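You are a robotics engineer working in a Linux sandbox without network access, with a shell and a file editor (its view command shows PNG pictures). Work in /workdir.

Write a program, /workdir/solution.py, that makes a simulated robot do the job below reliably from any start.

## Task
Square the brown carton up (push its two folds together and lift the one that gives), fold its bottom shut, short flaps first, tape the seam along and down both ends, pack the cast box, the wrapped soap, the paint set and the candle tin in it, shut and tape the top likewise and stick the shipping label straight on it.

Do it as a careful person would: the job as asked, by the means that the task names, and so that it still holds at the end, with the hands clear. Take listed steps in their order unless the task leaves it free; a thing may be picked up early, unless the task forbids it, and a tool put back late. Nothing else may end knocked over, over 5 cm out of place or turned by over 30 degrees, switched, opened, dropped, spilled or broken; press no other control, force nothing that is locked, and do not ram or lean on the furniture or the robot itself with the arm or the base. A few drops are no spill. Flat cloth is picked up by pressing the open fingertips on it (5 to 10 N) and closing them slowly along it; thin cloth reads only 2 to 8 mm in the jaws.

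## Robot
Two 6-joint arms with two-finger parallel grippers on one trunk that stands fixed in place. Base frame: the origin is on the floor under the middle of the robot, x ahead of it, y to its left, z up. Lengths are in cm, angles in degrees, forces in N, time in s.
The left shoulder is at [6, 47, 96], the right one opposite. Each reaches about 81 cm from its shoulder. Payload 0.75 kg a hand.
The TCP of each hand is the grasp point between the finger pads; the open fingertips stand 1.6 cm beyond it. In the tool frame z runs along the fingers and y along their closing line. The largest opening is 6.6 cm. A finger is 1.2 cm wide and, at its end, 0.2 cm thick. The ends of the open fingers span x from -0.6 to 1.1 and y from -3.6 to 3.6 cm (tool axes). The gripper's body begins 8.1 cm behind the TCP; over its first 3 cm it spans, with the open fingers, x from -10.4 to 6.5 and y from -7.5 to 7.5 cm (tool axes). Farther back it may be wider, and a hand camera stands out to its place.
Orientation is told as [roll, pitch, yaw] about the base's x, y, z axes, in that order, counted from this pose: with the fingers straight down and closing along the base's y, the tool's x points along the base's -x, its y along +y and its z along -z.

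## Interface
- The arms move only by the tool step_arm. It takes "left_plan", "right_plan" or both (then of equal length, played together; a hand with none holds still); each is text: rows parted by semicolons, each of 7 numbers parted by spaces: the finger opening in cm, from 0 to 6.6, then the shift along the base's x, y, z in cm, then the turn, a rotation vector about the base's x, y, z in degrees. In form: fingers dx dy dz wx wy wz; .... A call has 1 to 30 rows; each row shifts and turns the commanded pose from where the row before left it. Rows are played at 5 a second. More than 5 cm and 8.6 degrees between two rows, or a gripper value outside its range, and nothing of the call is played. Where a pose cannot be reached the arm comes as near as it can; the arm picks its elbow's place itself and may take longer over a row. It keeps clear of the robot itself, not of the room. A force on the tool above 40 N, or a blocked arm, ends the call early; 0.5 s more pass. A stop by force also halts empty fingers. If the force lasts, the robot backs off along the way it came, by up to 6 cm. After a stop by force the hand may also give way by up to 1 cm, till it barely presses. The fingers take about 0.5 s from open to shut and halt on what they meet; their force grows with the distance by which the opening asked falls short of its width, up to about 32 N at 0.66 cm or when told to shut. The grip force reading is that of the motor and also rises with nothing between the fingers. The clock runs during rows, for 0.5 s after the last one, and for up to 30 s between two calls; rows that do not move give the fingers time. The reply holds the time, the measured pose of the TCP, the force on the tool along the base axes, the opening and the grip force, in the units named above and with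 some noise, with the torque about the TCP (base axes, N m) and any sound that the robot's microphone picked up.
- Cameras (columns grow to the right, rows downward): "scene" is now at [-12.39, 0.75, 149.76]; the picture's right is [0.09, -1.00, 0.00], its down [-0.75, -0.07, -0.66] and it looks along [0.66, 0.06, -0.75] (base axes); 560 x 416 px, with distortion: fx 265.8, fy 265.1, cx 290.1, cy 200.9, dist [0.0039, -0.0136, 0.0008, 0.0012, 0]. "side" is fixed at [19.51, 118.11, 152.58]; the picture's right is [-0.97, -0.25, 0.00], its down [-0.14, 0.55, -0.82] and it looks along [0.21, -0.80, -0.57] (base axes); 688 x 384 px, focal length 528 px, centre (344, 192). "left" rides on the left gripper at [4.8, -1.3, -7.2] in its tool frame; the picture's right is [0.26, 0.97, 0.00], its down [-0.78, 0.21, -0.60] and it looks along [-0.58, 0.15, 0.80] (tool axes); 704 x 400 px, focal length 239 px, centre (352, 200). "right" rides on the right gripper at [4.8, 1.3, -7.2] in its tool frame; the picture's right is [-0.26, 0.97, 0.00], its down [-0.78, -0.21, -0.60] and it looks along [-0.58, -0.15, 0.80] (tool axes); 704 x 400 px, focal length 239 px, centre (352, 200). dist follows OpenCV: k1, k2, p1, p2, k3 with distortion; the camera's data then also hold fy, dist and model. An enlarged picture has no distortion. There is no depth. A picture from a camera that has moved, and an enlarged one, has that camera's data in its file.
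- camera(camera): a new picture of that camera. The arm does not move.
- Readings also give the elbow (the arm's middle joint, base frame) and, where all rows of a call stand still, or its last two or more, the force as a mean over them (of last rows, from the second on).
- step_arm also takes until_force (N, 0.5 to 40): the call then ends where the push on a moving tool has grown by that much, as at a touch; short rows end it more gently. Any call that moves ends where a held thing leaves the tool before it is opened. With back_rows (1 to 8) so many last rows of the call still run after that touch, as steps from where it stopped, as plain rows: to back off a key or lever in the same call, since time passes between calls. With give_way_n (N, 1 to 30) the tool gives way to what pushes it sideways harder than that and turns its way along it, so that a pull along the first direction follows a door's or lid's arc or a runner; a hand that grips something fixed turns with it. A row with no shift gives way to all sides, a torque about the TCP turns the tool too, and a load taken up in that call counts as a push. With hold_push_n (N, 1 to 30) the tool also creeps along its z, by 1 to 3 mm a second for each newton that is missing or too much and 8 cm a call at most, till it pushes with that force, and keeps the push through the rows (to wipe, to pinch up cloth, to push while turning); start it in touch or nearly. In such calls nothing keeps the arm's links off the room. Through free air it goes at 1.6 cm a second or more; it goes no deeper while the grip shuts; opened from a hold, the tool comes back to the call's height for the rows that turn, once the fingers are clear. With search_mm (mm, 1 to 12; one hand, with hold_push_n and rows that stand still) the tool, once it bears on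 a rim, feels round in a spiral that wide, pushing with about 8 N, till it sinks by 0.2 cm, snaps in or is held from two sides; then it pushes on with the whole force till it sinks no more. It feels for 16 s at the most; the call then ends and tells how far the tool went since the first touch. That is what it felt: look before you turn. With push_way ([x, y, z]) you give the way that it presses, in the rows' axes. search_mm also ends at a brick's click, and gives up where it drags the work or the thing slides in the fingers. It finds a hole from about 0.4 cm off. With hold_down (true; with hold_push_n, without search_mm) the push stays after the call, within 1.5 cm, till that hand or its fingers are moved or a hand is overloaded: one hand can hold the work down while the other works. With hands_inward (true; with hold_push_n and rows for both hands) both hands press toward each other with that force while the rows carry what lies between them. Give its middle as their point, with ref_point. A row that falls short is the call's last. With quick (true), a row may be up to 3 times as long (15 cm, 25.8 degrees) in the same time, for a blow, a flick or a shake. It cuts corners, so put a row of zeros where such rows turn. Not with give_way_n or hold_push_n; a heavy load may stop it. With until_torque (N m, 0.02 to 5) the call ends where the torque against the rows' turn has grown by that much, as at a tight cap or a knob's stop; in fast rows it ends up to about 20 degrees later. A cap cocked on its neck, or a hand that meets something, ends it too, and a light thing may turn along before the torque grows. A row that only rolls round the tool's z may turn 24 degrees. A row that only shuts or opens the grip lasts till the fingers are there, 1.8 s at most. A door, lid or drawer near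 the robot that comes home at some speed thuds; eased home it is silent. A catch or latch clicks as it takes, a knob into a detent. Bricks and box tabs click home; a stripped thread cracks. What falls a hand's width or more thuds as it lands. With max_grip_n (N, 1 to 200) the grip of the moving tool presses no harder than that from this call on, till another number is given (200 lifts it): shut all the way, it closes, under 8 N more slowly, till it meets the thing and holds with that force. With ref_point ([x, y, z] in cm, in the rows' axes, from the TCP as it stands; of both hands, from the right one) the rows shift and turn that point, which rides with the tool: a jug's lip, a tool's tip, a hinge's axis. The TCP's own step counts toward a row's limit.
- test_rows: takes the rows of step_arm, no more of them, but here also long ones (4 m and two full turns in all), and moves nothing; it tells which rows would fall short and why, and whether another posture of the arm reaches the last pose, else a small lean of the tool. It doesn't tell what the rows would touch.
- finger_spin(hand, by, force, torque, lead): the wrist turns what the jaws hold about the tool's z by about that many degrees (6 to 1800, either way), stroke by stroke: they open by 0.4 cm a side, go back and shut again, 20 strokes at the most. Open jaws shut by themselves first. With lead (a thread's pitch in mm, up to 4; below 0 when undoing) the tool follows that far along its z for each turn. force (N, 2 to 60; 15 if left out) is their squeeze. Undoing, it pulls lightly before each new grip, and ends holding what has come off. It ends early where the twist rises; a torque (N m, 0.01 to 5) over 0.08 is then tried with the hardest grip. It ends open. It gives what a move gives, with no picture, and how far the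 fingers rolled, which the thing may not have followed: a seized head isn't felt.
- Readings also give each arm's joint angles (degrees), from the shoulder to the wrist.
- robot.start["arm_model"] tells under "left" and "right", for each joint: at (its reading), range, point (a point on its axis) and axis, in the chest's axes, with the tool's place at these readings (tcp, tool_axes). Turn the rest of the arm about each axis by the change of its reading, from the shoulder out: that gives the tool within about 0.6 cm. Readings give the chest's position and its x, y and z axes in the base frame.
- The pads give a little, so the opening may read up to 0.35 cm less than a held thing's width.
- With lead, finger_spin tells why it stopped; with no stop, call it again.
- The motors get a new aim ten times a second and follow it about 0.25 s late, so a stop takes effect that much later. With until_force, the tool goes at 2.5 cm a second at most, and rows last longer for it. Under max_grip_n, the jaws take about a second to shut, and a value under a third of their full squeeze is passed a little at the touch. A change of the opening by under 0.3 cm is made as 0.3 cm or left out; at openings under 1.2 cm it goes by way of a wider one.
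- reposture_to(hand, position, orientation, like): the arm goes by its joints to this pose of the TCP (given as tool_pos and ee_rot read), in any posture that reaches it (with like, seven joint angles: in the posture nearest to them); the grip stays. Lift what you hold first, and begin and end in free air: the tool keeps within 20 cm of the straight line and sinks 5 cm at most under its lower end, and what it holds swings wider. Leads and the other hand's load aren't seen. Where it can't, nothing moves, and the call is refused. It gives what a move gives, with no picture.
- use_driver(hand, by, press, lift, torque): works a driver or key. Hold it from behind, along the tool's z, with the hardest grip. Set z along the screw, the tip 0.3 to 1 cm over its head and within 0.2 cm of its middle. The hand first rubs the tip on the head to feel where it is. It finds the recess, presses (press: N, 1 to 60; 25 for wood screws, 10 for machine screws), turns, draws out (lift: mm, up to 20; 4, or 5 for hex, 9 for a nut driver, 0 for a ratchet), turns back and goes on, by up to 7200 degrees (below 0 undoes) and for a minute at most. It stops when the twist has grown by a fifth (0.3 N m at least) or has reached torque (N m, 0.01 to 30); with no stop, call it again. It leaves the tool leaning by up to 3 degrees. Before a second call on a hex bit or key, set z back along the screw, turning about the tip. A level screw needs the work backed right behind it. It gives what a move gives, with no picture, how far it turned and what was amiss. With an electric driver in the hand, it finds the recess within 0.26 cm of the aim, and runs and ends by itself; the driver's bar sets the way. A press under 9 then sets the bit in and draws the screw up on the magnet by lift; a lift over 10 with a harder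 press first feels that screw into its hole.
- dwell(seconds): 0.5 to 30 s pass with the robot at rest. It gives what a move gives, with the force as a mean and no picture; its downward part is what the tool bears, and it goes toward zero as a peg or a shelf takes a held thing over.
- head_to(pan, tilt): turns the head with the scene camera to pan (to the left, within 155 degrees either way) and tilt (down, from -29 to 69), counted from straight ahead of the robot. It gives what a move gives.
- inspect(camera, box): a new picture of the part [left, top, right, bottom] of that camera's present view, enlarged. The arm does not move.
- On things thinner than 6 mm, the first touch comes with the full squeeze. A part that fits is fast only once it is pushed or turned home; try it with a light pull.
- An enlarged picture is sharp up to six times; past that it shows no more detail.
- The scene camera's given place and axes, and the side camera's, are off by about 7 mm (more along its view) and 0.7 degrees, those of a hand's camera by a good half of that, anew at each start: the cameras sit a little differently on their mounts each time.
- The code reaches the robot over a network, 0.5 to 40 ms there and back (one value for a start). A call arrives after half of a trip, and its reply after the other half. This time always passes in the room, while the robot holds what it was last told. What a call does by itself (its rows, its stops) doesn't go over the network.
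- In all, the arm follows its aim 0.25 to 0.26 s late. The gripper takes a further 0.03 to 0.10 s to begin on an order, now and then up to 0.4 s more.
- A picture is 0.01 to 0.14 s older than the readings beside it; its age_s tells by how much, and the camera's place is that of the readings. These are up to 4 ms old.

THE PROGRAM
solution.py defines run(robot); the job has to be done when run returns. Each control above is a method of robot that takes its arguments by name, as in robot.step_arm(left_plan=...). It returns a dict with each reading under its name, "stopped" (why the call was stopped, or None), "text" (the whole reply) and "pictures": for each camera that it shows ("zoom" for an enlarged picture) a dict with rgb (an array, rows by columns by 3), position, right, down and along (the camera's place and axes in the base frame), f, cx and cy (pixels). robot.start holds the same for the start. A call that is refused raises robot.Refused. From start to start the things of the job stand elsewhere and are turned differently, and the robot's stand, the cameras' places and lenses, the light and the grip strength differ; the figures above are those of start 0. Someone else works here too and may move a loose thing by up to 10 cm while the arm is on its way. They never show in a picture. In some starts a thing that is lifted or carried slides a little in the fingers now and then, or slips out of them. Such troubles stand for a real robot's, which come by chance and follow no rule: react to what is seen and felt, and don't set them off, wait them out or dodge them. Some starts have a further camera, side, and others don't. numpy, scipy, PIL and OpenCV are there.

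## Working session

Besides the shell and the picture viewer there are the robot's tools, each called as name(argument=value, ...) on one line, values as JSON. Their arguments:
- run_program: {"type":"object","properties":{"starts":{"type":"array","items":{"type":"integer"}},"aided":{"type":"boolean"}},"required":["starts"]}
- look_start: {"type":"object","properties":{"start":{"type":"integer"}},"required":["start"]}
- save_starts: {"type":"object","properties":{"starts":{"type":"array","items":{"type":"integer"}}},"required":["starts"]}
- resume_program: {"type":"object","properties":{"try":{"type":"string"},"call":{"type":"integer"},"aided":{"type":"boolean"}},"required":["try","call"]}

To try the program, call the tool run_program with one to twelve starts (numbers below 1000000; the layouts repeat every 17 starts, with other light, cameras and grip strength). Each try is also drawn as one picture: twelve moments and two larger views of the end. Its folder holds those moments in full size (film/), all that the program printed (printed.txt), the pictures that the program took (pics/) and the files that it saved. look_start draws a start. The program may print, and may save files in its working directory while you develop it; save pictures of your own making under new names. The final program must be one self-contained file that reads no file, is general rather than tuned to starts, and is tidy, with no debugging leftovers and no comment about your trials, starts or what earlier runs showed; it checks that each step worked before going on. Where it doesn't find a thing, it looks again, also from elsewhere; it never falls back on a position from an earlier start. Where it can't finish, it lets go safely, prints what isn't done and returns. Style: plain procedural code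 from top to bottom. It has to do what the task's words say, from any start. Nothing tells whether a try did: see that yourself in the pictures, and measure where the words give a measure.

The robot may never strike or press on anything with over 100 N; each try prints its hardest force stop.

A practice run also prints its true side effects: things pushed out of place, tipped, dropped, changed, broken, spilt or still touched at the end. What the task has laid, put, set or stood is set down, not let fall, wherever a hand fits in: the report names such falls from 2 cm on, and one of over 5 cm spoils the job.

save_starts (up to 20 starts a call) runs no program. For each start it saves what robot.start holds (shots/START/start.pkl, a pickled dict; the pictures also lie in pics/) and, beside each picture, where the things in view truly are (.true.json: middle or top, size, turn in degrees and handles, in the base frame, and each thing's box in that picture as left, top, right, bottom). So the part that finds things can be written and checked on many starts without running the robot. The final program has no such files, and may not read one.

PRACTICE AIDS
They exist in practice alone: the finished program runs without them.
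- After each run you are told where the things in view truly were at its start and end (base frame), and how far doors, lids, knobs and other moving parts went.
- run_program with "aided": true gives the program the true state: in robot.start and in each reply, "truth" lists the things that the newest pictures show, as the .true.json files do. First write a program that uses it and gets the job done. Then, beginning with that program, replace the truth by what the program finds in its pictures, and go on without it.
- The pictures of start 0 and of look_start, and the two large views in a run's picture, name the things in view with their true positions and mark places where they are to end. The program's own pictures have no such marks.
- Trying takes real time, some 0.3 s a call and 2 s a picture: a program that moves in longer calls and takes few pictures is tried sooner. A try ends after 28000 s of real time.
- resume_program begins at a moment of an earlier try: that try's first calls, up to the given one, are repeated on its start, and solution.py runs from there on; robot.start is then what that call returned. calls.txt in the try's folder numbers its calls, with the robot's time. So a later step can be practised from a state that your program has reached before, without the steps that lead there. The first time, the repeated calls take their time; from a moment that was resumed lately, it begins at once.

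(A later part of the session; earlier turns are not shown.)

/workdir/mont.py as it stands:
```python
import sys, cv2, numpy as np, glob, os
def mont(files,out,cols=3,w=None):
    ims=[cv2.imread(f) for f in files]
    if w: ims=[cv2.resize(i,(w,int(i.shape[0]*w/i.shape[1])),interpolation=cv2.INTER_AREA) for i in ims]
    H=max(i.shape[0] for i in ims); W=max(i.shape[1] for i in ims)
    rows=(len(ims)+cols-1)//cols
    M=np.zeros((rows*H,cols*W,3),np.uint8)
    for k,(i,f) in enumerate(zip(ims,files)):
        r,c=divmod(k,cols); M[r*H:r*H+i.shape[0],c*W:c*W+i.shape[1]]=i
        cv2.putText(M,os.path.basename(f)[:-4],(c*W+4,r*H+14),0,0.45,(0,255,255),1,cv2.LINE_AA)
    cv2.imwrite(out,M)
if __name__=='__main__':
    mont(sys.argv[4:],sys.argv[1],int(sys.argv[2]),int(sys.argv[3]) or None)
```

```bash
cd /workdir && ./lgs 084_start214 1 2 "" 220 | head -40; ls runs/084_start214 runs/084_start214/film | head -40
```

```text
 27 == 1 finding the things t=36 wall=80
 28 table (18, np.float64(58.0)) -22.0 [69.1, -23.7, 87.3]
 29 saw feeder [51.76 10.8 17.26] 0.93 
 29 saw candle tin [38.64 30.87 0. ] 0.92 err [ 0.14 -0.23 -0. ]
 29 saw wrapped soap [34.55 5.71 44.38] 1.0 err [-0.25 -0.39 -0.62]
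 29 saw cast box [30.27 16.57 30.5 ] 1.0 err [-0.13 -0.33 -0.5 ]
 30 saw tape gun [ 44.99 -57.19 13.69] 0.96 err [-0.91 -0.49 -0.31]
 30 saw paint set [ 21.12 -46.65 -86.09] 0.8 err [-0.88 -0.25 -1.09]
 30 == 2 squaring the carton up t=36 wall=91
 31 tube 2 err [-0.12 -0.28 -0.98] 0.88 | (29.0,-16.5,74.2) -68 0
 31 chose (array([ 30. , -13.5 , 21.02]), array([ 33.23, -21.9 , 5.02]), 1) room 1.2
 34 on r e(0.1,0.0,0.7) F(-6,-4,30) | (29.0,-16.5,74.2) -68 0
 35 dragged r e(0.3,-0.0,0.7) F(-6,-7,12) | (29.8,-14.6,74.2) -67 0
 39 tube 2 err [-0.14 -0.26 -1.07] 0.90 | (29.8,-14.6,74.2) -67 0
 39 chose (array([ 29.66, -14.86, 21.93]), array([ 33.02, -23.21, 4.93]), 1) room 1.0
 42 down l e(0.1,-0.0,0.4) F(-4,14,12) w0.0 r e(0.4,-0.1,0.1) F(-5,0,4) | (29.8,-14.6,74.2) -67 0
 44 in l e(-0.0,0.1,0.1) F(-2,5,4) w0.0 r e(0.1,-0.3,-0.1) F(5,-2,-4) | (29.8,-14.1,74.2) -68 0
 45 in l e(-0.1,0.2,0.1) F(-4,13,7) w0.0 r e(0.3,-0.5,-0.1) F(7,-6,-2) | (29.8,-14.1,74.2) -68 0
 47 risen? 0.12 
 48 risen l e(-0.1,0.4,-0.6) F(3,-5,-4) w0.0 r e(0.6,-0.2,0.1) F(-5,0,2) 
 52 tube 2 err [-0.12 -0.35 -1.67] 0.88 | (29.5,-14.3,74.2) -70 0
 52 chose (array([ 29.38, -14.65, 18.33]), array([ 32.21, -23.19, 5.33]), 1) room 1.0
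 55 down l e(-0.1,-0.0,0.4) F(-6,14,14) w0.0 r e(0.4,0.1,0.2) F(-2,0,3) | (29.5,-14.3,74.2) -70 0
 57 in l e(-0.2,0.1,-0.1) F(-4,9,6) w0.0 r e(-0.0,-0.2,-0.2) F(6,-4,-4) | (29.5,-13.9,74.2) -71 0
 58 in l e(-0.2,0.2,-0.1) F(-6,15,9) w0.0 r e(0.2,-0.6,-0.1) F(7,-8,-3) | (29.5,-14.0,74.2) -72 0
 59 ! raise_walls<square_up row 17 (right hand): F passed its limit at 40 N (the reading 
 59 risen l e(0.0,0.0,0.0) F(-3,4,7) w0.0 r e(0.0,0.0,0.0) F(0,-1,-0) | (29.2,-13.1,77.4) -71 17
 63 tube 2 err [-0.05 -0.31 -1.59] 0.90 | (30.0,-13.8,74.2) -69 0
 63 chose (array([ 29.95, -14.11, 19.41]), array([ 32.94, -22.6 , 5.41]), 1) room 1.2
 66 down l e(0.1,-0.0,0.4) F(-5,14,12) w0.0 r e(0.4,0.1,0.2) F(-3,-0,4) | (30.0,-13.8,74.2) -69 0
 68 in l e(-0.1,0.2,-0.1) F(-4,10,6) w0.0 r e(0.0,-0.1,-0.2) F(6,-3,-4) | (30.0,-13.2,74.2) -70 0
 69 in l e(-0.1,0.3,-0.1) F(-6,18,11) w0.0 r e(0.4,-0.5,-0.1) F(8,-9,-4) | (30.0,-13.4,74.2) -71 0
 70 ! raise_walls<square_up row 17 (right hand): F passed its limit at 40 N (the reading 
 70 risen l e(0.0,0.0,0.0) F(-1,4,5) w0.0 r e(0.0,0.0,0.0) F(-0,-1,0) | (29.5,-12.7,77.4) -73 17
 74 tube 2 err [-0.06 -0.24 -1.57] 0.91 | (30.0,-13.3,74.2) -71 0
 74 chose (array([ 29.94, -13.54, 17.43]), array([ 32.64, -22.13, 5.43]), 1) room 1.2
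 77 down l e(0.1,0.1,0.4) F(-5,12,13) w0.0 r e(0.4,0.1,0.1) F(-4,-1,3) | (30.0,-13.3,74.2) -71 0
 79 in l e(-0.2,0.2,-0.2) F(-3,7,4) w0.0 r e(0.1,-0.2,-0.1) F(4,-4,-1) | (30.0,-12.7,74.2) -73 0
 80 in l e(-0.2,0.4,-0.2) F(-6,14,9) w0.0 r e(0.2,-0.5,-0.1) F(5,-6,-2) | (30.0,-12.8,74.2) -73 0
 82 risen? 0.50 lw=17 rw=17 | (30.0,-12.3,76.3) -72 11
runs/084_start214:
calls.txt
ck
film
film.png
hist.pkl
log.txt
my
pics
printed.txt
solution.py

runs/084_start214/film:
00_0s.png
01_15s.png
02_46s.png
03_68s.png
04_93s.png
05_122s.png
06_152s.png
07_195s.png
08_243s.png
09_303s.png
10_385s.png
11_463s.png
```

```bash
cd /workdir && ./lgs 084_start204 1 2 "" 220 | head -24; ls runs/084_start204/my | tail -8; cat dev/src/40_see.py
```

```text
 27 == 1 finding the things t=36 wall=74
 28 table (np.float64(33.0), np.float64(78.5)) 10.25 None
 29 saw feeder [64.92 43.13 -8.86] 0.95 
 29 saw candle tin [38.11 43.57 0. ] 0.96 err [-0.39 -0.13 -0. ]
 29 saw wrapped soap [ 47.24 32.51 -90. ] 1.0 err [-0.36 -0.09 0. ]
 29 saw cast box [39.11 32.63 72. ] 1.0 err [-0.49 -0.17 0. ]
 30 saw tape gun [ 60.4 -30.21 49.54] 0.94 
 30 saw paint set [ 38.81 -26.43 -86.5 ] 0.96 err [-0.49 0.07 -0.5 ]
 30 == 2 squaring the carton up t=36 wall=86
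 31 tube 2 err [-0.05 0.12 -0.35] 0.95 | (42.9,10.0,74.2) -78 0
 31 chose (array([42.85, 10.12, 11.65]), array([45.27, -1.64, 11.65]), 1) room 1.2
 34 down l e(-0.1,0.0,0.2) F(-8,6,11) w0.0 r e(-0.1,-0.0,0.0) F(-8,-4,7) | (42.9,10.0,74.2) -78 0
 36 in l e(0.1,0.4,-0.0) F(-6,7,4) w0.0 r e(0.3,-0.6,-0.1) F(-6,-7,3) | (42.8,10.2,74.2) -78 0
 38 risen? 1.00 lw=52 | (42.2,10.3,74.3) -81 0
 39 risen l e(0.5,0.9,-0.2) F(0,4,6) w0.0 r e(1.0,-0.2,1.0) F(-3,-4,7) | (44.4,-1.1,74.5) -84 2
 43 tube 34 err [-0.39 0.08 -0.54] 0.96 | (44.8,-1.1,74.2) -81 0
 43 chose (array([44.41, -1.02, 8.46]), array([44.41, -1.02, 8.46]), 1) room 1.2
 46 down l e(-0.0,-0.0,0.2) F(-8,7,10) w0.0 r e(-0.3,0.1,-0.1) F(2,0,3) lw=31 | (44.8,-1.1,74.2) -81 0
 48 in l e(0.0,0.2,-0.1) F(-6,4,5) w0.0 r e(-0.3,-0.1,-0.0) F(-6,-3,1) lw=33 | (44.8,-0.8,74.2) -82 0
 50 risen l e(0.3,0.3,-0.2) F(-3,6,4) w0.0 r e(0.5,-0.0,0.7) F(-6,-6,6) lw=95 | (45.2,-1.2,74.2) -80 0
 51 left r e(0.4,0.1,0.7) F(-3,-4,6) lw=95 | (45.2,-1.2,74.2) -80 0
 52 136 r e(0.0,0.0,0.7) F(-9,-11,8) lw=135 | (45.3,-1.3,74.2) -80 0
 52 chose [44.41 -1.02 8.46] room 1.2
 58 tube 90 err [-0.29 0.62 0.04] 0.96 | (45.2,-1.9,74.2) -80 0
043_z_view-see_tube.pkl
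043_z_view-see_tube.png
058_z_view-see_tube.pkl
058_z_view-see_tube.png
067_z_view-see_carton.pkl
067_z_view-see_carton.png
068_z_view-view_things.pkl
068_z_view-view_things.png
# ---------------------------------------------------------------- finding things
COLOURS = {  # logarithms of red to green, blue to green and brightness, each against those of the table top
    "table": [(0, 0, 0), (-0.02, -0.05, -0.4), (-0.03, -0.08, -0.8)],
    "white": [(0.09, 0.15, 0.3), (0.05, 0.13, 0.05), (0.11, 0.04, -0.3)],
    "pink": [(0.13, 0.22, 0.05), (0.27, 0.2, 0.1), (0.43, 0.17, -0.4)],
    "yellow": [(0.12, -0.39, 0.2), (0.06, -0.25, 0.05), (0.23, -0.69, -0.6)],
    "green": [(-0.27, -0.24, -0.5), (-0.2, -0.15, -0.1)],
    "brown": [(0.34, -0.17, 0), (0.16, -0.15, 0), (0.33, -0.24, -0.6), (0.35, -0.25, -1.2)],
    "orange": [(0.43, -0.48, -0.6), (0.38, -0.45, -0.1), (0.65, -0.4, -0.5)],
    "red": [(0.85, 0, -0.9), (1.05, 0, -0.7), (0.7, 0.05, -0.5)],
    "dark": [(0.08, 0.08, -1.0), (0.07, 0.17, -0.7), (0.12, 0.1, -1.6), (0.22, -0.15, -2.0)]}
MISTAKEN = {"pink": "white", "yellow": "brown orange", "orange": "yellow", "brown": "orange"}  # in glare, shade or print


def cuboid(length, width, bottom, top, u=0, v=0):
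    return grid((u - length / 2, u + length / 2), (v - width / 2, v + width / 2), (bottom, top))


def drum(radius, bottom, top, u=0, v=0):
    return np.array([(u + radius * np.cos(a), v + radius * np.sin(a), z)
                     for a in np.arange(24) * np.pi / 12 for z in (bottom, top)])


GOODS = {"wrapped soap": (7.8, 5.2, 2.6), "paint set": (9.2, 3.4, 3.2), "cast box": (8.4, 5.4, 3.0),
         "candle tin": (5.4, 5.4, 3.7)}
SHAPES = {  # a shape is a list of convex parts, each with its colour
    name: [(colour, cuboid(*GOODS[name][:2], z, TABLE + GOODS[name][2])) for z in (TABLE, TABLE + GOODS[name][2])]
    for name, colour in (("wrapped soap", "pink"), ("paint set", "yellow"), ("cast box", "white"))}
SHAPES["candle tin"] = [("white", drum(2.25, 77.7, 77.7)), ("green", drum(2.7, TABLE, 77.7))]
SHAPES["feeder"] = [("white", cuboid(11.4, 7.6, 81.5, 81.5, u=-2.6)), ("dark", cuboid(11.6, 11.8, TABLE, 81.4))]
GUN_PARTS = [("red", drum(3.7, 2.6, 2.6, 3.8, 0.75)), ("orange", drum(5.45, -2.5, 2.4, 3.8, 0.75)),
             ("red", cuboid(13, 2.1, -1.6, 1.6, -8.8, -1.72))]  # hub, roll and handle; x runs toward the roller, z along it
SHAPES["tape gun"] = [(colour, corners + (TABLE + 2.9) * UP) for colour, corners in GUN_PARTS]
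FOOTPRINTS = {name: [(0, 0, *size)] for name, size in GOODS.items()}  # u, v, length, width, height
FOOTPRINTS["feeder"] = [(0, 0, 12, 11.8, 7.5), (-6, 0, 4.6, 7.6, 7.5)]
FOOTPRINTS["tape gun"] = [(3.8, 0.75, 10.4, 10.4, 5.8), (-8.8, -1.72, 13, 2.4, 4.6), (11.5, -3.5, 7.6, 5.6, 5.6)]
CUBE = cuboid(6, 6, -3, 3)
DOUBTED, IGNORED = (0.4, 0.5), (0.4, 0.1)  # the value and the weight that hidden points have in a fit


def named(point, radius):
    """An enlarged picture with its colours named."""
    picture = zoom(np.array(point, float), radius)
    image = np.log(cv2.GaussianBlur(picture["rgb"].astype(np.float32), (0, 0), 1) + 8)
    tones = np.dstack([image[..., 0] - image[..., 1], image[..., 2] - image[..., 1], image[..., 1]])
    greenish = tones[(tones[..., 1] < -0.08) & (tones[..., 2] > 4.4)]
    if len(greenish) > 1000:
        greenish = greenish[greenish[:, 0] < np.percentile(greenish[:, 0], 10) + 0.05]
        if np.median(greenish[:, 0]) < 0.03:
            S.table_tone = np.median(greenish, axis=0)
    names, samples = zip(*[(i, tone) for i, kind in enumerate(COLOURS.values()) for tone in kind])
    weights = np.float32([1, 1, 0.22])
    gaps = [((tones - np.float32(S.table_tone + tone)) * weights) ** 2 @ ONES for tone in samples]
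    picture["colours"] = np.array(names, np.uint8)[np.argmin(gaps, axis=0)]
    picture["bare"] = cv2.morphologyEx(np.uint8(picture["colours"] == 0) & (tones[..., 2] > S.table_tone[2] - 0.6),
                                       cv2.MORPH_OPEN, np.ones((5, 5)))
    picture["slopes"] = slopes(picture)
    return picture


def view(point, radius, shown=None):
    """A picture in which the robot has no colour, nor has what it holds, but for the load of one hand."""
    picture = named(point, radius)
    hide(picture, grid((-5, 17.9), (-65, 65), (83,)))
    for h in HANDS:
        tip, axes = where(h)
        points = hand_points((tip, axes), opening(h))
        forearm = np.vstack([tip - 21 * axes[:, 2] + CUBE, S.reply[h + "_elbow"] + CUBE])
        loads = [tip + load @ axes.T for load in S.load[h] if h != shown]
        for part in (points[:16][0::2], points[:16][1::2], points[16:], forearm, *loads):
            hide(picture, part)
    return picture


def view_things(point, radius):
    """A view in which the standing carton hides what lies behind it."""
    picture = view(point, radius)
    for _, corners in carton_shape(S.flaps) if S.standing else ():
        hide(picture, placed(corners, S.carton))
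    return picture


def outline(picture, points):
    return cv2.convexHull(np.float32(project(picture, points)))[:, 0]


def hide(picture, points):
    cv2.fillConvexPoly(picture["colours"], np.int32(outline(picture, points)), 255)


def frames(places):
    """Places (x, y, heading) as matrices of three axes and an origin; such matrices stay as they are."""
    places = np.asarray(places, float)
    if places.shape[-1] == 4:
        return places
    x, y, heading = np.moveaxis(places, -1, 0)
    c, s = cos_sin(heading)
    return np.moveaxis(np.array([[c, -s, 0 * c, x], [s, c, 0 * c, y], [0 * c, 0 * c, 0 * c + 1, 0 * c]]), (0, 1), (-2, -1))


def placed(points, place):
    frame = frames(place)
    return points @ frame[:, :3].T + frame[:, 3]


def pixels_at(picture, points, places):
    """Where points of a shape appear for each of many places: two tables, of columns and of rows."""
    seen = np.float32(picture["axes"].T @ (frames(places) - np.outer(picture["eye"], (0, 0, 0, 1))))
    x, y, z = (seen[:, i] @ np.float32([*points.T, np.ones(len(points))]) for i in range(3))
    return [side / z * np.float32(picture["f"]) + np.float32(picture[c]) for side, c in ((x, "cx"), (y, "cy"))]


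def inner_points(picture, shape, place):
    """For each part, points in it that no earlier part of another colour covers."""
    parts = []
    for i, (colour, corners) in enumerate(shape):
        points = np.random.default_rng(0).dirichlet(np.full(len(corners), 1.2 / len(corners)), 80) @ corners
        points += 0.06 * (corners.mean(axis=0) - points)
        for other, cover in shape[:i]:
            if other != colour:
                points = points[depth_in(picture, placed(cover, place), placed(points, place)) < 0]
        parts.append((colour, points))
    return parts


def rim_points(picture, shape, place):
    """Points just inside and just outside the outline of a shape of one colour."""
    points, ways = edge_points(picture, shape, place, inner=False)
    points, ways = placed(points[::3], place), ways[::3]
    pixels, scale = project(picture, points), picture["f"] / np.linalg.norm(points[0] - picture["eye"])
    parts = []
    for colour, side in ((shape[0][0], -1), ("not " + shape[0][0], 1)):
        rim = np.vstack([on_level(picture, pixels + ways * scale * side * cm, points[:, 2:]) for cm in (0.5, 1.6)])
        depth = np.max([depth_in(picture, placed(corners, place), rim) for _, corners in shape], axis=0)
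        parts.append((colour, (rim[-side * depth > 0.4 * scale] - spot(place, 0, 0, 0)) @ rz(place[2])))
    return parts


def depth_in(picture, corners, points):
    """How many pixels deep points appear inside the outline of a part."""
    hull = outline(picture, corners)
    return np.array([cv2.pointPolygonTest(hull, tuple(pixel), True) for pixel in project(picture, points)])


def mean_shown(values, shown, hidden):
    weights = np.where(shown, np.float32(1), np.float32(hidden[1]))
    return (np.where(shown, values, np.float32(hidden[0])) * weights).sum(axis=1) / weights.sum(axis=1)


def colour_fit(picture, parts, places, hidden=DOUBTED):
    """For each place, the share of a shape's points with the right colour."""
    shares = []
    for colour, points in parts:
        if len(points):
            seen = cv2.remap(picture["colours"], *pixels_at(picture, points, places), cv2.INTER_NEAREST, borderValue=255)
            worth = np.zeros(256, np.float32)
            worth[:len(COLOURS)] = [name not in colour if colour.startswith("not") else (name == colour) + 0.5 * (name in MISTAKEN.get(colour, ""))
                                    for name in COLOURS]
            shares.append(mean_shown(worth[seen], seen != 255, hidden))
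    return np.mean(shares, axis=0)


def edge_points(picture, shape, place, inner=True):
    """Points along the outlines of a shape's parts, with the way across the outline in the picture."""
    points, ways = [], []
    for i, (_, corners) in enumerate(shape):
        pixels = project(picture, placed(corners, place))
        hull = cv2.convexHull(np.float32(pixels), returnPoints=False)[:, 0]
        for a, b in zip(hull, np.roll(hull, -1)):
            along = pixels[b] - pixels[a]
            count = int(np.linalg.norm(along) / 5) + 1
            line = np.linspace(corners[a], corners[b], 2 * count + 1)[1::2]
            for _, other in [] if inner else shape[:i] + shape[i + 1:]:
                line = line[depth_in(picture, placed(other, place), placed(line, place)) < 1] if len(line) else line
            points += list(line)
            ways += [np.array([along[1], -along[0]]) / (np.linalg.norm(along) + 1e-6)] * len(line)
    return np.array(points), np.float32(ways)


def edge_fit(picture, points, ways, places):
    """For each place, how sharply the picture changes across these outline points."""
    pixels = pixels_at(picture, points, places)
    right, down = (cv2.remap(slope, *pixels, cv2.INTER_LINEAR) for slope in picture["slopes"])
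    slope = right * ways[:, :1] + down * ways[:, 1:]
    tint = slope - (slope @ ONES)[..., None] / 3
    shown = cv2.remap(picture["colours"], *pixels, cv2.INTER_NEAREST, borderValue=255) != 255
    return mean_shown(np.tanh(4 * np.sqrt(slope**2 @ ONES) + 12 * np.sqrt(tint**2 @ ONES)), shown, (0.2, 0.1))


def around(place, cm, step, degrees, turn_step):
    shifts, turns = np.arange(-cm, cm + 0.001, step), np.arange(-degrees, degrees + 0.001, turn_step)
    return np.stack(np.meshgrid(shifts, shifts, turns), axis=-1).reshape(-1, 3) + place


def best_of(places, fit):
    return places[np.argmax(np.concatenate([fit(part) for part in np.array_split(places, len(places) // 4000 + 1)]))]


def colour_points(picture, shape, place):
    return (rim_points if shape[0][0] == "brown" else inner_points)(picture, shape, place)


def fit_at(picture, shape, place, hidden=DOUBTED):
    return colour_fit(picture, colour_points(picture, shape, place), place[None], hidden)[0]


def locate(picture, shape, near, cm, degrees):
    """The place, within so many cm and degrees of one, at which a shape fits the picture, and how well (0 to 1)."""
    place, inner = np.array(near, float), shape[0][0] != "brown"
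    size = np.ptp(np.vstack([corners for _, corners in shape])[:, :2], axis=0).max()
    stride, parts = 12 if inner else 5, colour_points(picture, shape, place)
    place = best_of(around(place, cm, max(1, cm / 14), degrees, min(stride, degrees / 2) + 1e-6),
                    lambda places: colour_fit(picture, parts, places))
    parts = colour_points(picture, shape, place)
    if inner and len({colour for colour, _ in shape}) == 1:
        parts += rim_points(picture, shape, place)[1:]
    place = best_of(around(place, 1.5, 0.5, min(stride, degrees), stride / 4), lambda places: colour_fit(picture, parts, places, IGNORED))
    twist = min(70 / size, degrees / 2)
    for step, count in ((0.2, 5), (0.06, 3)):
        points, ways = edge_points(picture, shape, place, inner)
        place = best_of(around(place, step * count, step, step * count * twist, step * twist + 1e-6),
                        lambda places: edge_fit(picture, points, ways, places) + 0.5 * colour_fit(picture, parts, places, IGNORED))
    return place, fit_at(picture, shape, place)


def look_over_table():
    """Find the near edge of the table and the foot of the leaflet's board."""
    picture = view((50, -8, TABLE), 36)
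    xs = np.arange(20, 90, 0.5)
    ys = np.arange(-50, 30, 0.5)
    pixels = pixels_at(picture, grid((0,), ys, (TABLE,)), grid(xs, (0,), (0,)))
    bare = cv2.remap(picture["bare"], *pixels, cv2.INTER_NEAREST).mean(axis=1)
    board = np.isin(cv2.remap(picture["colours"], *pixels, cv2.INTER_NEAREST), (1, 2))
    edge = xs[np.argmax(bare > 0.08)]
    row = np.argmax((board.mean(axis=1) > 0.3) & (xs > edge + 30) | (xs == xs[-1]))
    foot, middle = xs[row] - 1, np.median(ys[board[row:row + 4].any(axis=0)]) if board[row].any() else 0
    for i, top in enumerate((80, 86, 92, 101)):
        S.blocks["leaflet", i] = ((foot + 20 + 3.8 * i, middle, 0), 20, 25, top)
    S.table_x = (edge if edge > 24 else 18, foot)
    log('table', S.table_x, middle, D.truth.get('leaflet', {}).get('centre'))  #dev


def note(name, place):
    S.places[name] = place
    for i, (u, v, length, width, height) in enumerate(FOOTPRINTS[name]):
        S.blocks[name, i] = ((*spot(place, u, v, 0)[:2], place[2]), length / 2, width / 2, TABLE + height)


def forget(name):
    S.places.pop(name, None)
    S.blocks = {key: block for key, block in S.blocks.items() if key[0] != name}


LYING = {"feeder": (1, 0, 60), "tape gun": (-1, 30, 60), "paint set": (-1, 0, 90), "candle tin": (1, 0, 0),
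         "wrapped soap": (1, 0, 90), "cast box": (1, 0, 90)}  # side of the table, usual heading and its range


def survey(side):
    """Find all that lies on one side of the table; tells what is missing."""
    middle, missing = np.mean(S.table_x), []
    picture = view_things((middle + 1, 30 * side - 6, TABLE + 2), 27)
    table = cv2.convexHull(cv2.findNonZero(picture["bare"]))
    for name, (on_side, heading, degrees) in LYING.items():
        if on_side == side and name not in S.taken:
            if name == "cast box":
                picture["colours"][cv2.fillConvexPoly(0 * picture["bare"], table, 1) == 0] = 255
                hide(picture, grid((S.table_x[1], 95), (-60, 60), (TABLE,)))
            place, fit = locate(picture, SHAPES[name], (middle, 30 * side - 6, heading), 30, degrees)
            log('  saw', name, place, round(float(fit), 2), true_error(name, place))  #dev
            if fit < 0.55:
                missing.append(name)
                continue
            note(name, place)
            for _, corners in SHAPES[name]:
                hide(picture, placed(corners, place))
    return missing


def survey_again(side):
    """Survey a side, and where something is missing once more with the hands parked."""
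    missing = survey(side)
    if missing:
        park()
        missing = survey(side)
    if set(missing) - set(S.places):
        raise Trouble("I do not find the " + ", ".join(missing))


def look_again(name):
    """Find a thing anew, first near its last place."""
    before = S.places[name]
    for cm, degrees in ((2, 8), (12, 40)):
        picture = view_things(spot(before, 0, 0, TABLE + 2), cm + (7 if name in GOODS else 15))
        place, fit = locate(picture, SHAPES[name], before, cm, min(degrees, LYING[name][2]))
        log('  again', name, place, true_error(name, place), '%.2f' % fit)  #dev
        if fit > 0.6:
            if fit > 0.8 or fit_at(picture, SHAPES[name], before) < fit - 0.06:  # else too little of it shows
                note(name, place)
            return
    park()
    survey_again(LYING[name][0])


def check_things():
    """Look again for each thing that does not show at its place."""
    picture = view_things((np.mean(S.table_x) - 4, -6, TABLE), 34)
    for name, place in list(S.places.items()):
        if fit_at(picture, SHAPES[name], place, hidden=(1, 1)) < 0.55:
            log('  check', name, true_error(name, place))  #dev
            look_again(name)


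def come_to(name, poses_at):
    """Bring a hand to a pose at a thing and look again from there, as it may have been moved meanwhile."""
    for _ in range(3):
        before = S.places[name]
        travel(**poses_at(before))
        look_again(name)
        if not moved(S.places[name], before):
            return
```

```bash
cd /workdir && python3 mont.py v/a.png 2 700 runs/084_start204/my/067_z_view-see_carton.png runs/084_start204/my/068_z_view-view_things.png runs/084_start214/film/04_93s.png runs/084_start214/film/08_243s.png runs/084_start214/film/09_303s.png runs/084_start214/film/07_195s.png; cat dev/spy.py dev/extra.py
```

```text
"""dev harness: logs, keeps pictures and truth, checkpoints between steps"""
import os,pickle,sys,time,traceback,shutil,numpy as np,cv2
np.set_printoptions(precision=2,suppress=True,linewidth=170)
D=type('D',(),{})(); D.n=0; D.truth={}; D.tag=''; D.hist=[]; D.fine=0
def log(*a):
    with open('log.txt','a') as f: print('%3d'%D.n,*a,file=f)
QUIET=('left_','right_','clock','chest','head','left joints','right joints','stops so far','stopped in')
class Spy:
    def __init__(s,robot,M): s.r=robot; s.M=M; s.start=robot.start; s.Refused=robot.Refused; s.note(robot.start)
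    def note(s,r):
        if 'clock' in r: D.clock=r['clock']
        for t in r.get('truth',[]): D.truth[t['name']]=dict(t,t=D.clock,n=D.n)
    def __getattr__(s,name):
        def f(**kw):
            r=getattr(s.r,name)(**kw); S=s.M['S']
            if name!='test_rows': D.n+=1
            s.note(r); who='<'.join(x.name for x in traceback.extract_stack()[::-1] if x.name not in('f','ask','play','press','move','zoom','<lambda>','<listcomp>','<dictcomp>'))
            who='<'.join(who.split('<')[:2])
            D.hist.append(dict(n=D.n,name=name,who=who,kw=kw,r={k:v for k,v in r.items() if k not in('pictures','truth')},goal=dict(getattr(S,'goal',{})),fl=flaps()))
            if name=='step_arm':
                extra=[l[:150] for l in r['text'].split('\n') if not l.startswith(QUIET)]
                if r['stopped'] or extra: log('  !',who,(r['stopped'] or '').replace('stopped in ','').replace('the force on the tool','F')[:60],extra or '')
            for k,c in r.get('pictures',{}).items():
                if name=='step_arm': continue
                os.makedirs('my',exist_ok=True); b='my/%03d_%s_%s'%(D.n,k[0],who.replace('<','-'))
                cv2.imwrite(b+'.png',c['rgb'][:,:,::-1])
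                pickle.dump(dict({a:v for a,v in c.items() if a!='rgb'},truth=dict(D.truth),S={a:v for a,v in vars(S).items() if a!='robot'},n=D.n),open(b+'.pkl','wb'))
            return r
        return f
def f1(v,d=1): return '('+','.join('%.*f'%(d,x) for x in v)+')'
def flaps():
    s=[''.join(w[0] if w!='back' else 'k' for w in n.split()[2:])+'=%.0f'%t['now'] for n,t in D.truth.items() if n.startswith('brown carton ') and 'now' in t and t['n']==D.n and abs(t['now'])>3 and 'back wall' not in n]
    b=D.truth.get('brown carton')
    return ' '.join(sorted(s,key=lambda x:(x[1],x[0])))+(' | %s %.0f %.0f'%(f1(b['centre']),b['yaw'],b['tilt']) if b and b['n']==D.n else '')
def st(tag,*hs,pos=False):
    M=D.M; S=M['S']
    log(tag,*['%s%s e%s F%s%s'%(h[0],f1(M['where'](h)[0]) if pos else '',f1(M['behind'](h)),f1(S.reply[h+'_force'],0),' w%.1f'%S.reply[h+'_width'] if S.reply[h+'_width']<6.3 else '') for h in hs or M['HANDS']],flaps())
def drive(robot,M,resume=None,until=None):
    S=M['S']; D.M=M; steps=M['STEPS']; names=[s[0] if isinstance(s[0],str) else s[0].__name__ for s in steps]; k=0; D.clock=0; os.makedirs('ck',exist_ok=True); t0=time.time()
    if resume:
        for f in os.listdir(f'/workdir/runs/{resume[0]}/ck'): 
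            if int(f[:2])<=resume[1]: shutil.copy(f'/workdir/runs/{resume[0]}/ck/{f}','ck')
        k=resume[1]; ck=pickle.load(open('ck/%02d.pkl'%k,'rb')); vars(S).update(ck['S']); D.n=ck['n']; D.truth=ck['truth']; S.robot=Spy(robot,M)
    else: M['begin'](Spy(robot,M))
    try:
        for i in range(k,len(steps) if until is None else until+1):
            pickle.dump(dict(S={a:v for a,v in vars(S).items() if a!='robot'},n=D.n,truth=D.truth),open('ck/%02d.pkl'%i,'wb'))
            log('== %d %s  t=%.0f wall=%.0f'%(i,names[i],D.clock,time.time()-t0)); steps[i][1]()
        pickle.dump(dict(S={a:v for a,v in vars(S).items() if a!='robot'},n=D.n,truth=D.truth),open('ck/%02d.pkl'%(i+1),'wb')); log('== END t=%.0f wall=%.0f'%(D.clock,time.time()-t0),flaps())
    except Exception as e:
        log('FAILED',repr(e),flaps(),'' if type(e).__name__=='Trouble' else ''.join(traceback.format_exc().splitlines(True)[-8:]))
    finally: pickle.dump(D.hist,open('hist.pkl','wb'))
def load(b):
    b=b[:-4] if b[-4]=='.' else b; c=pickle.load(open(b+'.pkl','rb')); c['rgb']=cv2.imread(b+'.png')[:,:,::-1].copy(); return c

TN={'feeder':'label feeder','tape gun':'red tape gun','flat carton':'brown carton'}
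def true_error(name,p):
    t=D.truth.get(TN.get(name,name))
    if not t or t['n']!=D.n: return ''
    return 'err %s'%np.r_[p[:2]-t['centre'][:2],wrap(p[2]-t['yaw']-90*(name in('feeder','flat carton')),180)*(name!='candle tin')]
def true_carton(p=None):
    T=D.truth; b=T.get('brown carton'); t=T.get('brown carton inside')
    if not b or not t or b['n']!=D.n: return None
    f=np.array(b['centre'],float); n=rz(b['yaw']+90)[:2,0]; n=n*np.sign(n@(np.array(t['top'][:2])-f[:2]))
    c=np.r_[f[:2]+7.65*n,180+wrap(b['yaw'],180)]
    return c if p is None else np.r_[p[:2]-c[:2],wrap(p[2]-c[2],180)]
def true_gun(guess):
    t=D.truth['red tape gun']; c=np.array(t['centre'],float); hd=np.array(t['handles'][0],float)-c
    def f(w):
        R=turn(w)@guess; A=np.abs(R[2])@[15.35,6.25,2.9]
        return np.r_[(R@GH-hd)/0.06,(np.degrees(np.arccos(np.clip(R[2,2],-1,1)))-t['tilt'])/0.4,(A-(t['foot_top_z'][1]-t['foot_top_z'][0])/2)/0.15,w/30]
    return c,turn(least_squares(f,np.zeros(3)).x)@guess
def gun_report(tag,h='right'):
    if D.truth.get('red tape gun',{}).get('n')!=D.n: return log(tag,S.heard[-40:])
    F=gun_frames(S.slip); c,Rg=true_gun(F[:,:3]); C=true_carton(); C=S.carton if C is None else C; o=spot(C,0,0,S.flaps['hinge']+.55); Rc=rz(C[2])
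    kin=placed(ROLLER,F); true=c+Rg@ROLLER; f=lambda v,d=1:'('+','.join('%.*f'%(d,x) for x in v)+')'
    G=where(h)[1]@GUN_IN_HAND
    log(tag.replace(' ',''),'true',f((true-o)@Rc),'-est',f((true-kin)@Rc),'dR',f(turn_of(G.T@Rg),0),*(['slip',f(S.slip[:3],0),f(S.slip[3:])] if tag.startswith('saw') else ['T%.2f'%(np.array(S.reply[h+'_torque'])@Rc)[1],'C',f(C-S.carton),''.join(w[0] for w in S.heard.replace('heard','').replace(':',' ').split())[-12:]]))
GH=np.array([-9.36,-1.66,0]); ROL=np.array([14.15,-5.05,0.1])

def far_wall_shot():
    pose=(spot(S.carton,-15,3,S.flaps['hinge']+3),lean(S.carton[2]+180,80,180))
    try:
        if slack([{'right':pose}])>1.5: travel(right=pose); ask('camera',camera='right'); park()
        else: log('no far shot')
    except Trouble as e: log('no far shot',e)
```

View /workdir/v/a.png

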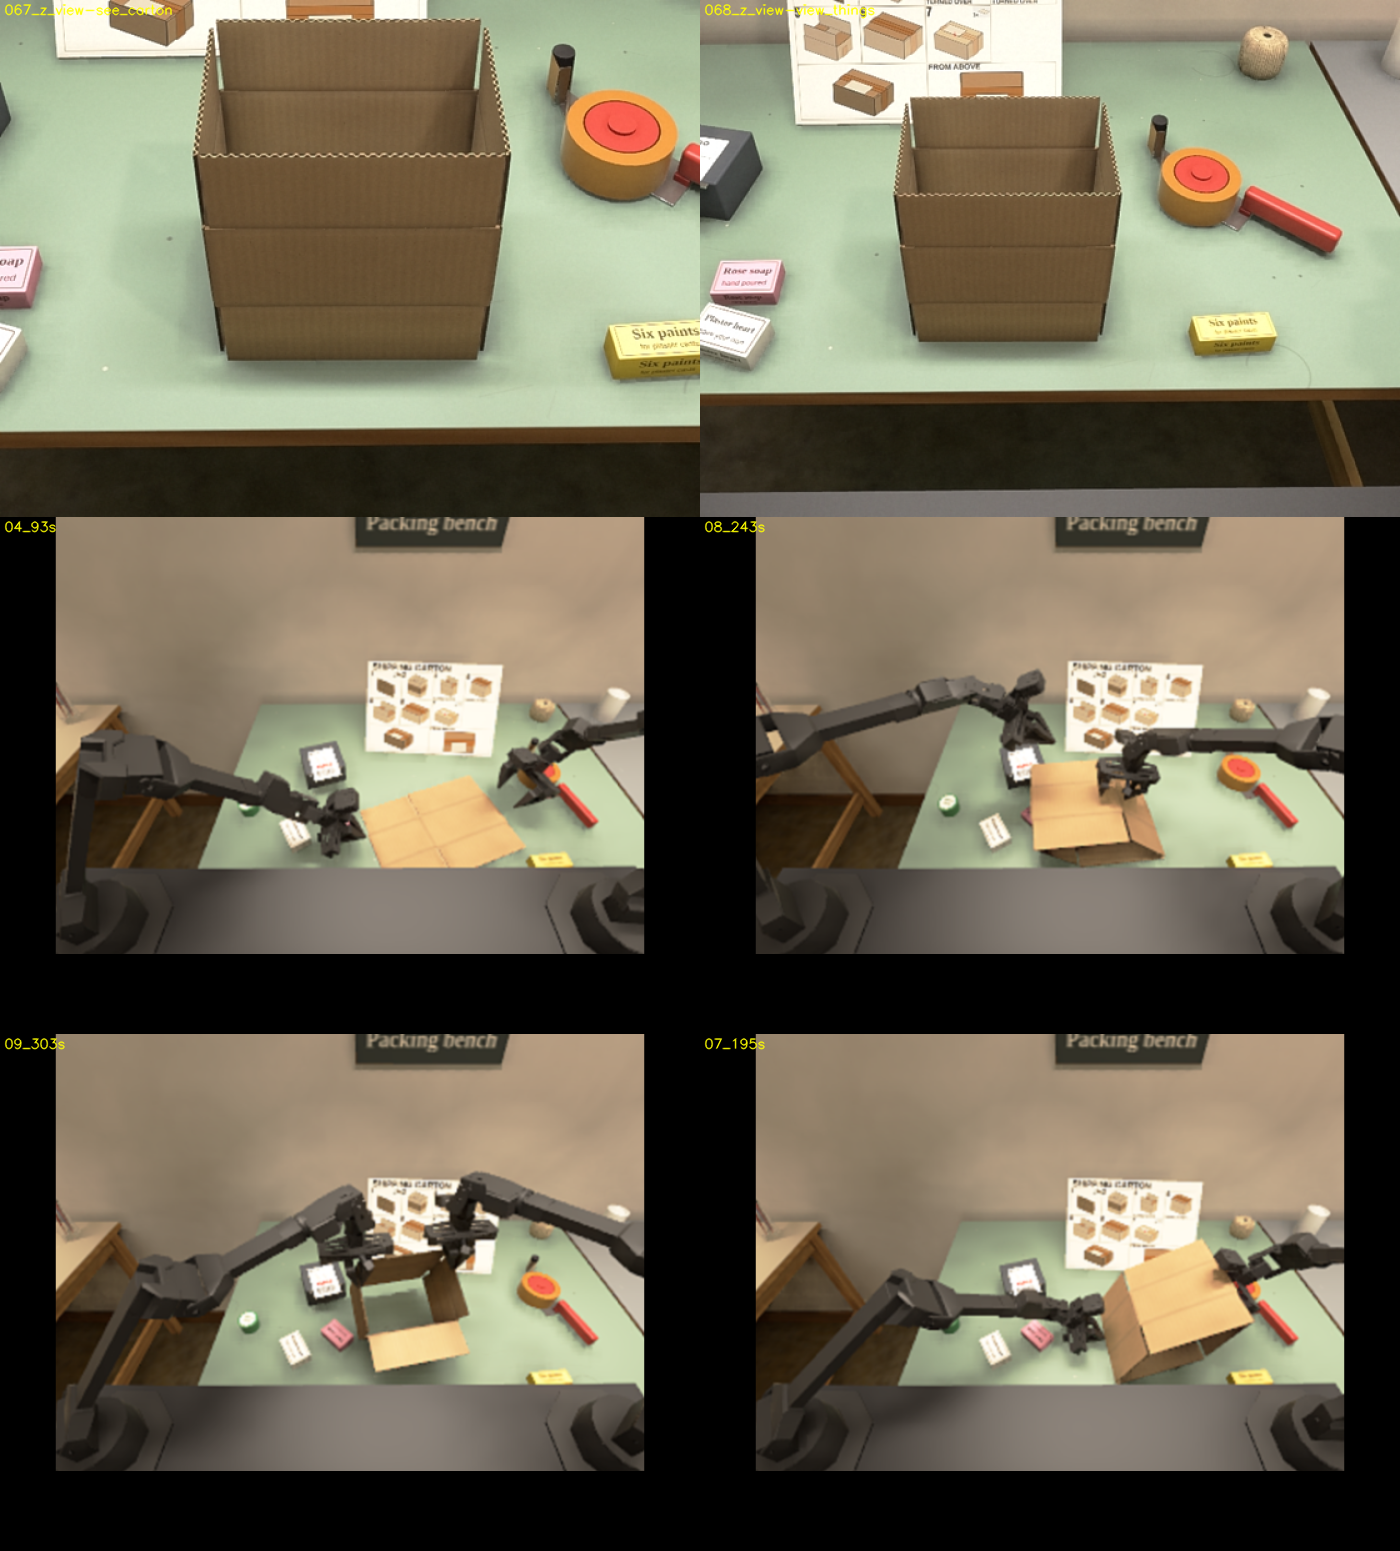

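```bash
cd /workdir && ./lgs 084_start206 4 4 "carton \[" 190 | head -90
```

```text
 76 == 4 shutting and taping the bottom t=163 wall=315
 76 chose [ 34.5 -4.5 160. ] room 2.0
 80 pinched l e(-0.5,0.0,-0.7) F(5,-8,0) w0.3 r e(0.1,-0.2,-0.3) F(-0,4,3) w0.3 | (27.0,-5.6,86.5) -79 90
 81 shifted l e(-0.0,0.3,-0.0) F(5,-5,4) w0.3 r e(-0.1,-0.2,-0.1) F(0,5,8) w0.3 | (31.3,-11.9,86.7) -23 88
 86 chose [ 34.36 -4.38 158.38] room 2.0
 90 130 l e(0.1,0.2,0.1) F(5,-8,3) r e(-0.2,-0.0,1.0) F(-1,1,7) lbf=128 rbf=131 lw=87 rw=87 | (30.4,-11.2,86.4) -22 90
 92 ! crease_short_flaps<fold_shut row 1 (right hand): the held thing left the tool; the comman 
 93 ! crease_short_flaps<fold_shut row 4 (left hand): the held thing left the tool; the command 
 94 creased l e(-0.1,-0.0,-0.0) F(1,-4,2) w1.1 r e(0.1,-0.1,-0.0) F(2,3,1) w1.0 lbf=167 rbf=169 | (31.3,-11.9,86.4) -22 90
102 long l(35.0,-3.2,91.9) e(0.0,-0.4,1.7) F(2,-3,13) r(34.0,-5.4,92.1) e(0.3,0.5,1.9) F(2,0,14) | (31.2,-11.7,86.4) -21 90
106 held l(27.1,-1.6,91.9) e(-0.3,-0.0,1.8) F(-2,-2,16) w3.2 | (31.2,-11.8,86.4) -21 90
110 again tape gun [ 42.6 -38.78 43.72] err [0.5 0.12 0.72] 0.93
113 gun r e(-0.1,-0.0,-0.1) F(0,-0,5) w2.0 | (31.2,-11.8,86.4) -21 90
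116 saw0.82 true (-28.9,21.9,-6.6) -est (0.3,0.5,-0.4) dR (-6,-4,-0) slip (-8,-4,0) (0.4,-0.1,0.3)
120 saw0.55 true (-15.5,0.1,1.8) -est (-0.1,0.3,-0.5) dR (-7,-4,0) slip (-8,-4,0) (0.4,-0.1,0.3)
122 pre true (-14.6,0.7,-6.0) -est (0.0,1.2,-0.4) dR (-13,-6,-0) T0.07 C (-0.6,-0.3,0.3) 
123 (-10,-2.6,-8) true (-13.1,0.6,-4.4) -est (-1.3,0.7,-0.8) dR (-9,-5,4) T0.66 C (-0.6,-0.3,0.3) 
126 saw0.55 true (-16.3,-0.1,1.2) -est (-0.9,0.6,-0.4) dR (-7,-5,3) slip (-8,-4,0) (0.4,-0.1,0.3)
128 pre true (-15.6,0.4,-5.9) -est (-1.0,1.0,-0.7) dR (-11,-5,3) T0.03 C (-0.6,-0.3,0.3) 
129 ! stroke<stick_to_far_end ['heard: rip']
129 (-9.1,-2.6,-8) true (-13.0,-0.1,-4.3) -est (-1.3,0.2,-0.8) dR (-5,-4,4) T0.93 C (-0.6,-0.3,0.3) r
130 (-11,2.8,0) true (-12.5,-0.8,1.2) -est (-1.2,0.2,-0.7) dR (-5,-4,4) T-0.24 C (-0.6,-0.3,0.3) 
131 saw0.46 true (-12.5,-0.8,1.2) -est (-1.2,0.2,-0.7) dR (-5,-4,4) slip (-8,-4,0) (0.4,-0.1,0.3)
132 ! stroke<tape_seam ['heard: rip']
132 (-4,-0.4,8) true (-12.9,1.8,-0.4) -est (-4.6,1.9,0.2) dR (-13,-8,12) T1.40 C (-0.8,-0.4,0.3) r
136 saw0.54 true (-12.6,5.3,-1.3) -est (-1.3,1.0,-0.8) dR (-7,-5,4) slip (-8,-4,0) (0.4,-0.1,0.3)
137 ! stroke<tape_seam row 16 (right hand): the arm was blocked
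137 (3.5,-0.4,10) true (-12.2,3.8,1.3) -est (-4.6,2.2,0.3) dR (-15,-7,12) T0.54 C (-4.4,0.9,11.3) s
137 SNAG
142 ! travel<put_back row 17 (right hand): the held thing left the tool; the comma ['heard: thud']
143 ! put_back<lay_gun_down row 15 (right hand): F passed its limit at 40 N (the reading 
146 again tape gun [ 46.46 -34.84 47.49] err [ -0.14 0.86 -14.51] 0.35
147 again tape gun [ 45.44 -34.08 52.04] err [-1.16 1.62 -9.96] 0.38
149 saw tape gun [ 12.54 -34.96 32.28] 0.39 err [-34.06 0.74 -29.72]
149 saw paint set [ 23.42 -32.41 -75.46] 0.98 err [ 0.52 -0.11 0.54]
151 saw tape gun [ 12.54 -34.96 32.45] 0.39 err [-34.06 0.74 -29.55]
151 saw paint set [ 23.42 -32.41 -75.15] 0.98 err [ 0.52 -0.11 0.85]
155 check tape gun err [ -4. -3.08 -18.28]
156 again tape gun [ 45.8 -35.36 43.46] err [ -0.8 0.34 -18.54] 0.36
157 again tape gun [ 45.44 -34.08 52.04] err [-1.16 1.62 -9.96] 0.37
159 saw tape gun [ 45.37 -8.92 -27.89] 0.4 err [ -1.23 26.78 -89.89]
159 saw paint set [ 23.42 -32.41 -75. ] 0.98 err [ 0.52 -0.11 1. ]
161 saw tape gun [ 45.81 -7.82 -25.77] 0.4 err [ -0.79 27.88 -87.77]
161 saw paint set [ 23.42 -32.41 -75. ] 0.98 err [ 0.52 -0.11 1. ]
162 tape [ 0.61 -0. -0.01 -0.01 -0.01 -0.01 -0.01 -0.01 -0. -0. 0.01] [-0.01 0.01 -0.01 -0. 0. ]
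169 pinned l e(-0.1,-0.4,1.7) F(2,-1,11) | (28.7,-11.9,86.4) -28 90
171 again tape gun [ 45.74 -35.4 42.38] err [ -0.86 0.3 -19.62] 0.34
172 again tape gun [ 38.8 -41.38 73.44] err [-7.8 -5.68 11.44] 0.34
174 saw tape gun [ 12.34 -34.56 32.85] 0.41 
174 saw paint set [ 23.42 -32.41 -75.46] 0.98 err [ 0.52 -0.11 0.54]
176 saw tape gun [ 45.81 -7.82 -25.77] 0.4 
176 saw paint set [ 23.42 -32.41 -75.46] 0.98 err [ 0.52 -0.11 0.54]
179 gun r e(-0.2,0.1,-0.2) F(1,-2,6) w2.6 | (28.7,-11.8,86.4) -28 90
182 saw0.42 true (-25.8,16.0,-15.7) -est (6.6,-1.7,-8.3) dR (178,-0,-17) slip (0,0,0) (0.0,0.0,0.0)
186 saw0.20 true (-22.2,-9.8,-3.2) -est (-7.1,-10.6,-4.2) dR (-167,4,37) slip (0,0,0) (0.0,0.0,0.0)
189 pre true (-17.5,-14.3,-8.8) -est (-3.4,-13.3,-3.7) dR (114,13,-26) T0.68 C (0.1,-0.4,-1.1) st
190 (-10,-2.6,-8) true (-19.0,-12.7,-7.8) -est (-5.9,-12.3,-4.5) dR (124,15,-24) T1.37 C (-1.4,0.6,-0.1) 
193 saw0.40 true (-22.5,0.1,-3.5) -est (-7.0,1.1,-6.0) dR (-140,2,1) slip (0,0,0) (0.0,0.0,0.0)
196 pre true (-12.7,-10.8,-8.7) -est (3.1,-10.2,-3.6) dR (70,7,-22) T0.10 C (-1.3,0.7,-0.1) 
197 (-9.1,-2.6,-8) true (-16.4,-11.6,-8.2) -est (-3.1,-11.3,-4.7) dR (101,12,-19) T1.31 C (-1.3,0.7,-0.1) 
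200 saw0.45 true (-22.8,1.9,-4.3) -est (-6.2,2.4,-6.2) dR (-131,3,-3) slip (0,0,0) (0.0,0.0,0.0)
202 pre true (-11.5,-10.5,-9.3) -est (4.3,-9.5,-3.7) dR (61,7,-22) T0.23 C (-1.3,0.7,-0.1) 
203 (-8.8,-2.6,-8) true (-16.5,-10.9,-9.6) -est (-3.3,-10.5,-5.4) dR (97,12,-16) T1.47 C (-1.4,0.9,0.9) 
206 saw0.44 true (-22.6,2.6,-4.5) -est (-6.2,2.6,-6.5) dR (-131,3,-3) slip (0,0,0) (0.0,0.0,0.0)
208 pre true (-11.2,-7.9,-9.5) -est (4.5,-9.1,-3.9) dR (57,6,-21) T0.22 C (-1.4,0.9,0.9) 
209 (-8.8,-2.6,-8) true (-16.5,-9.3,-9.1) -est (-3.3,-10.5,-5.6) dR (97,11,-16) T1.35 C (-1.4,0.9,0.9) 
212 saw0.46 true (-22.6,2.9,-4.7) -est (-5.9,3.0,-6.8) dR (-125,3,-3) slip (0,0,0) (0.0,0.0,0.0)
214 pre true (-12.6,-9.8,-9.5) -est (3.3,-9.8,-4.4) dR (66,7,-21) T0.25 C (-1.4,0.9,0.9) 
215 (-8.2,-2.6,-8) true (-20.0,-8.9,-9.9) -est (-7.4,-9.2,-6.5) dR (124,14,-14) T1.32 C (-1.4,0.9,0.9) 
217 (-10,-2.6,-8) true (-14.9,-10.4,-9.0) -est (-1.3,-10.8,-5.7) dR (87,11,-17) T0.97 C (-1.4,0.9,0.9) 
218 (-11,2.8,0) true (-16.5,-10.2,-4.1) -est (-4.0,-9.8,-6.2) dR (107,9,-16) T0.06 C (-1.4,0.9,0.9) 
219 saw0.39 true (-16.5,-10.2,-4.1) -est (-4.0,-9.8,-6.2) dR (107,9,-16) slip (0,0,0) (0.0,0.0,0.0)
220 (-4,-0.4,8) true (-11.5,1.6,-6.8) -est (-3.2,1.9,-7.7) dR (-42,-0,-2) T1.32 C (-1.4,0.9,0.9) 
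222 saw0.40 true (-11.5,1.6,-6.8) -est (-3.2,1.9,-7.7) dR (-42,-0,-2) slip (0,0,0) (0.0,0.0,0.0)
223 (3.5,-0.4,10) true (-3.0,-2.8,-5.8) -est (-5.9,-1.6,-6.9) dR (11,2,5) T0.65 C (0.2,-0.3,-0.1) 
224 saw0.42 true (-3.0,-2.8,-5.8) -est (-5.9,-1.6,-6.9) dR (11,2,5) slip (0,0,0) (0.0,0.0,0.0)
225 (10.6,-0.4,10) true (1.7,-2.6,-5.4) -est (-7.8,-1.6,-6.2) dR (31,2,8) T0.99 C (0.2,-0.3,-0.1) 
227 (13.9,1.5,75) true (11.6,-0.7,-8.3) -est (-3.4,0.3,-10.1) dR (5,-1,-21) T-0.39 C (0.2,-0.3,-0.1) 
228 saw0.42 true (11.6,-0.7,-8.3) -est (-3.4,0.3,-10.1) dR (5,-1,-21) slip (0,0,0) (0.0,0.0,0.0)
230 near true (11.2,-0.0,-9.0) -est (-5.4,0.6,-7.4) dR (-1,0,-13) T0.16 C (2.6,-1.3,0.9) 
231 (10.6,-3.6,71) true (12.2,-0.6,-10.4) -est (-5.7,0.1,-6.7) dR (-1,3,-11) T0.57 C (7.2,-3.1,3.9) 
232 (16,8,35) true (28.3,0.6,-3.1) -est (5.2,1.9,-10.0) dR (-29,7,-25) T-0.21 C (7.2,-3.1,3.9) 
235 ! travel<put_back ['heard: rip, snap']
236 ! travel<put_back row 14 (right hand): the held thing left the tool; the comma ['heard: thud']
240 again tape gun [ 45.3 -42.88 57.75] err [ 12.3 17.12 -83.25] 0.03
241 again tape gun [ 50.9 -52.88 77.37] err [ 17.9 7.12 -63.63] 0.34
243 saw tape gun [ 12.04 -34.3 18.97] 0.39 err [-20.96 25.7 57.97]
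243 saw paint set [ 23.42 -32.41 -75.15] 0.98 err [ 0.52 -0.11 0.85]
245 saw tape gun [ 12.04 -34.3 18.97] 0.39 err [-20.96 25.7 57.97]
245 saw paint set [ 23.42 -32.41 -75. ] 0.98 err [ 0.52 -0.11 1. ]
```

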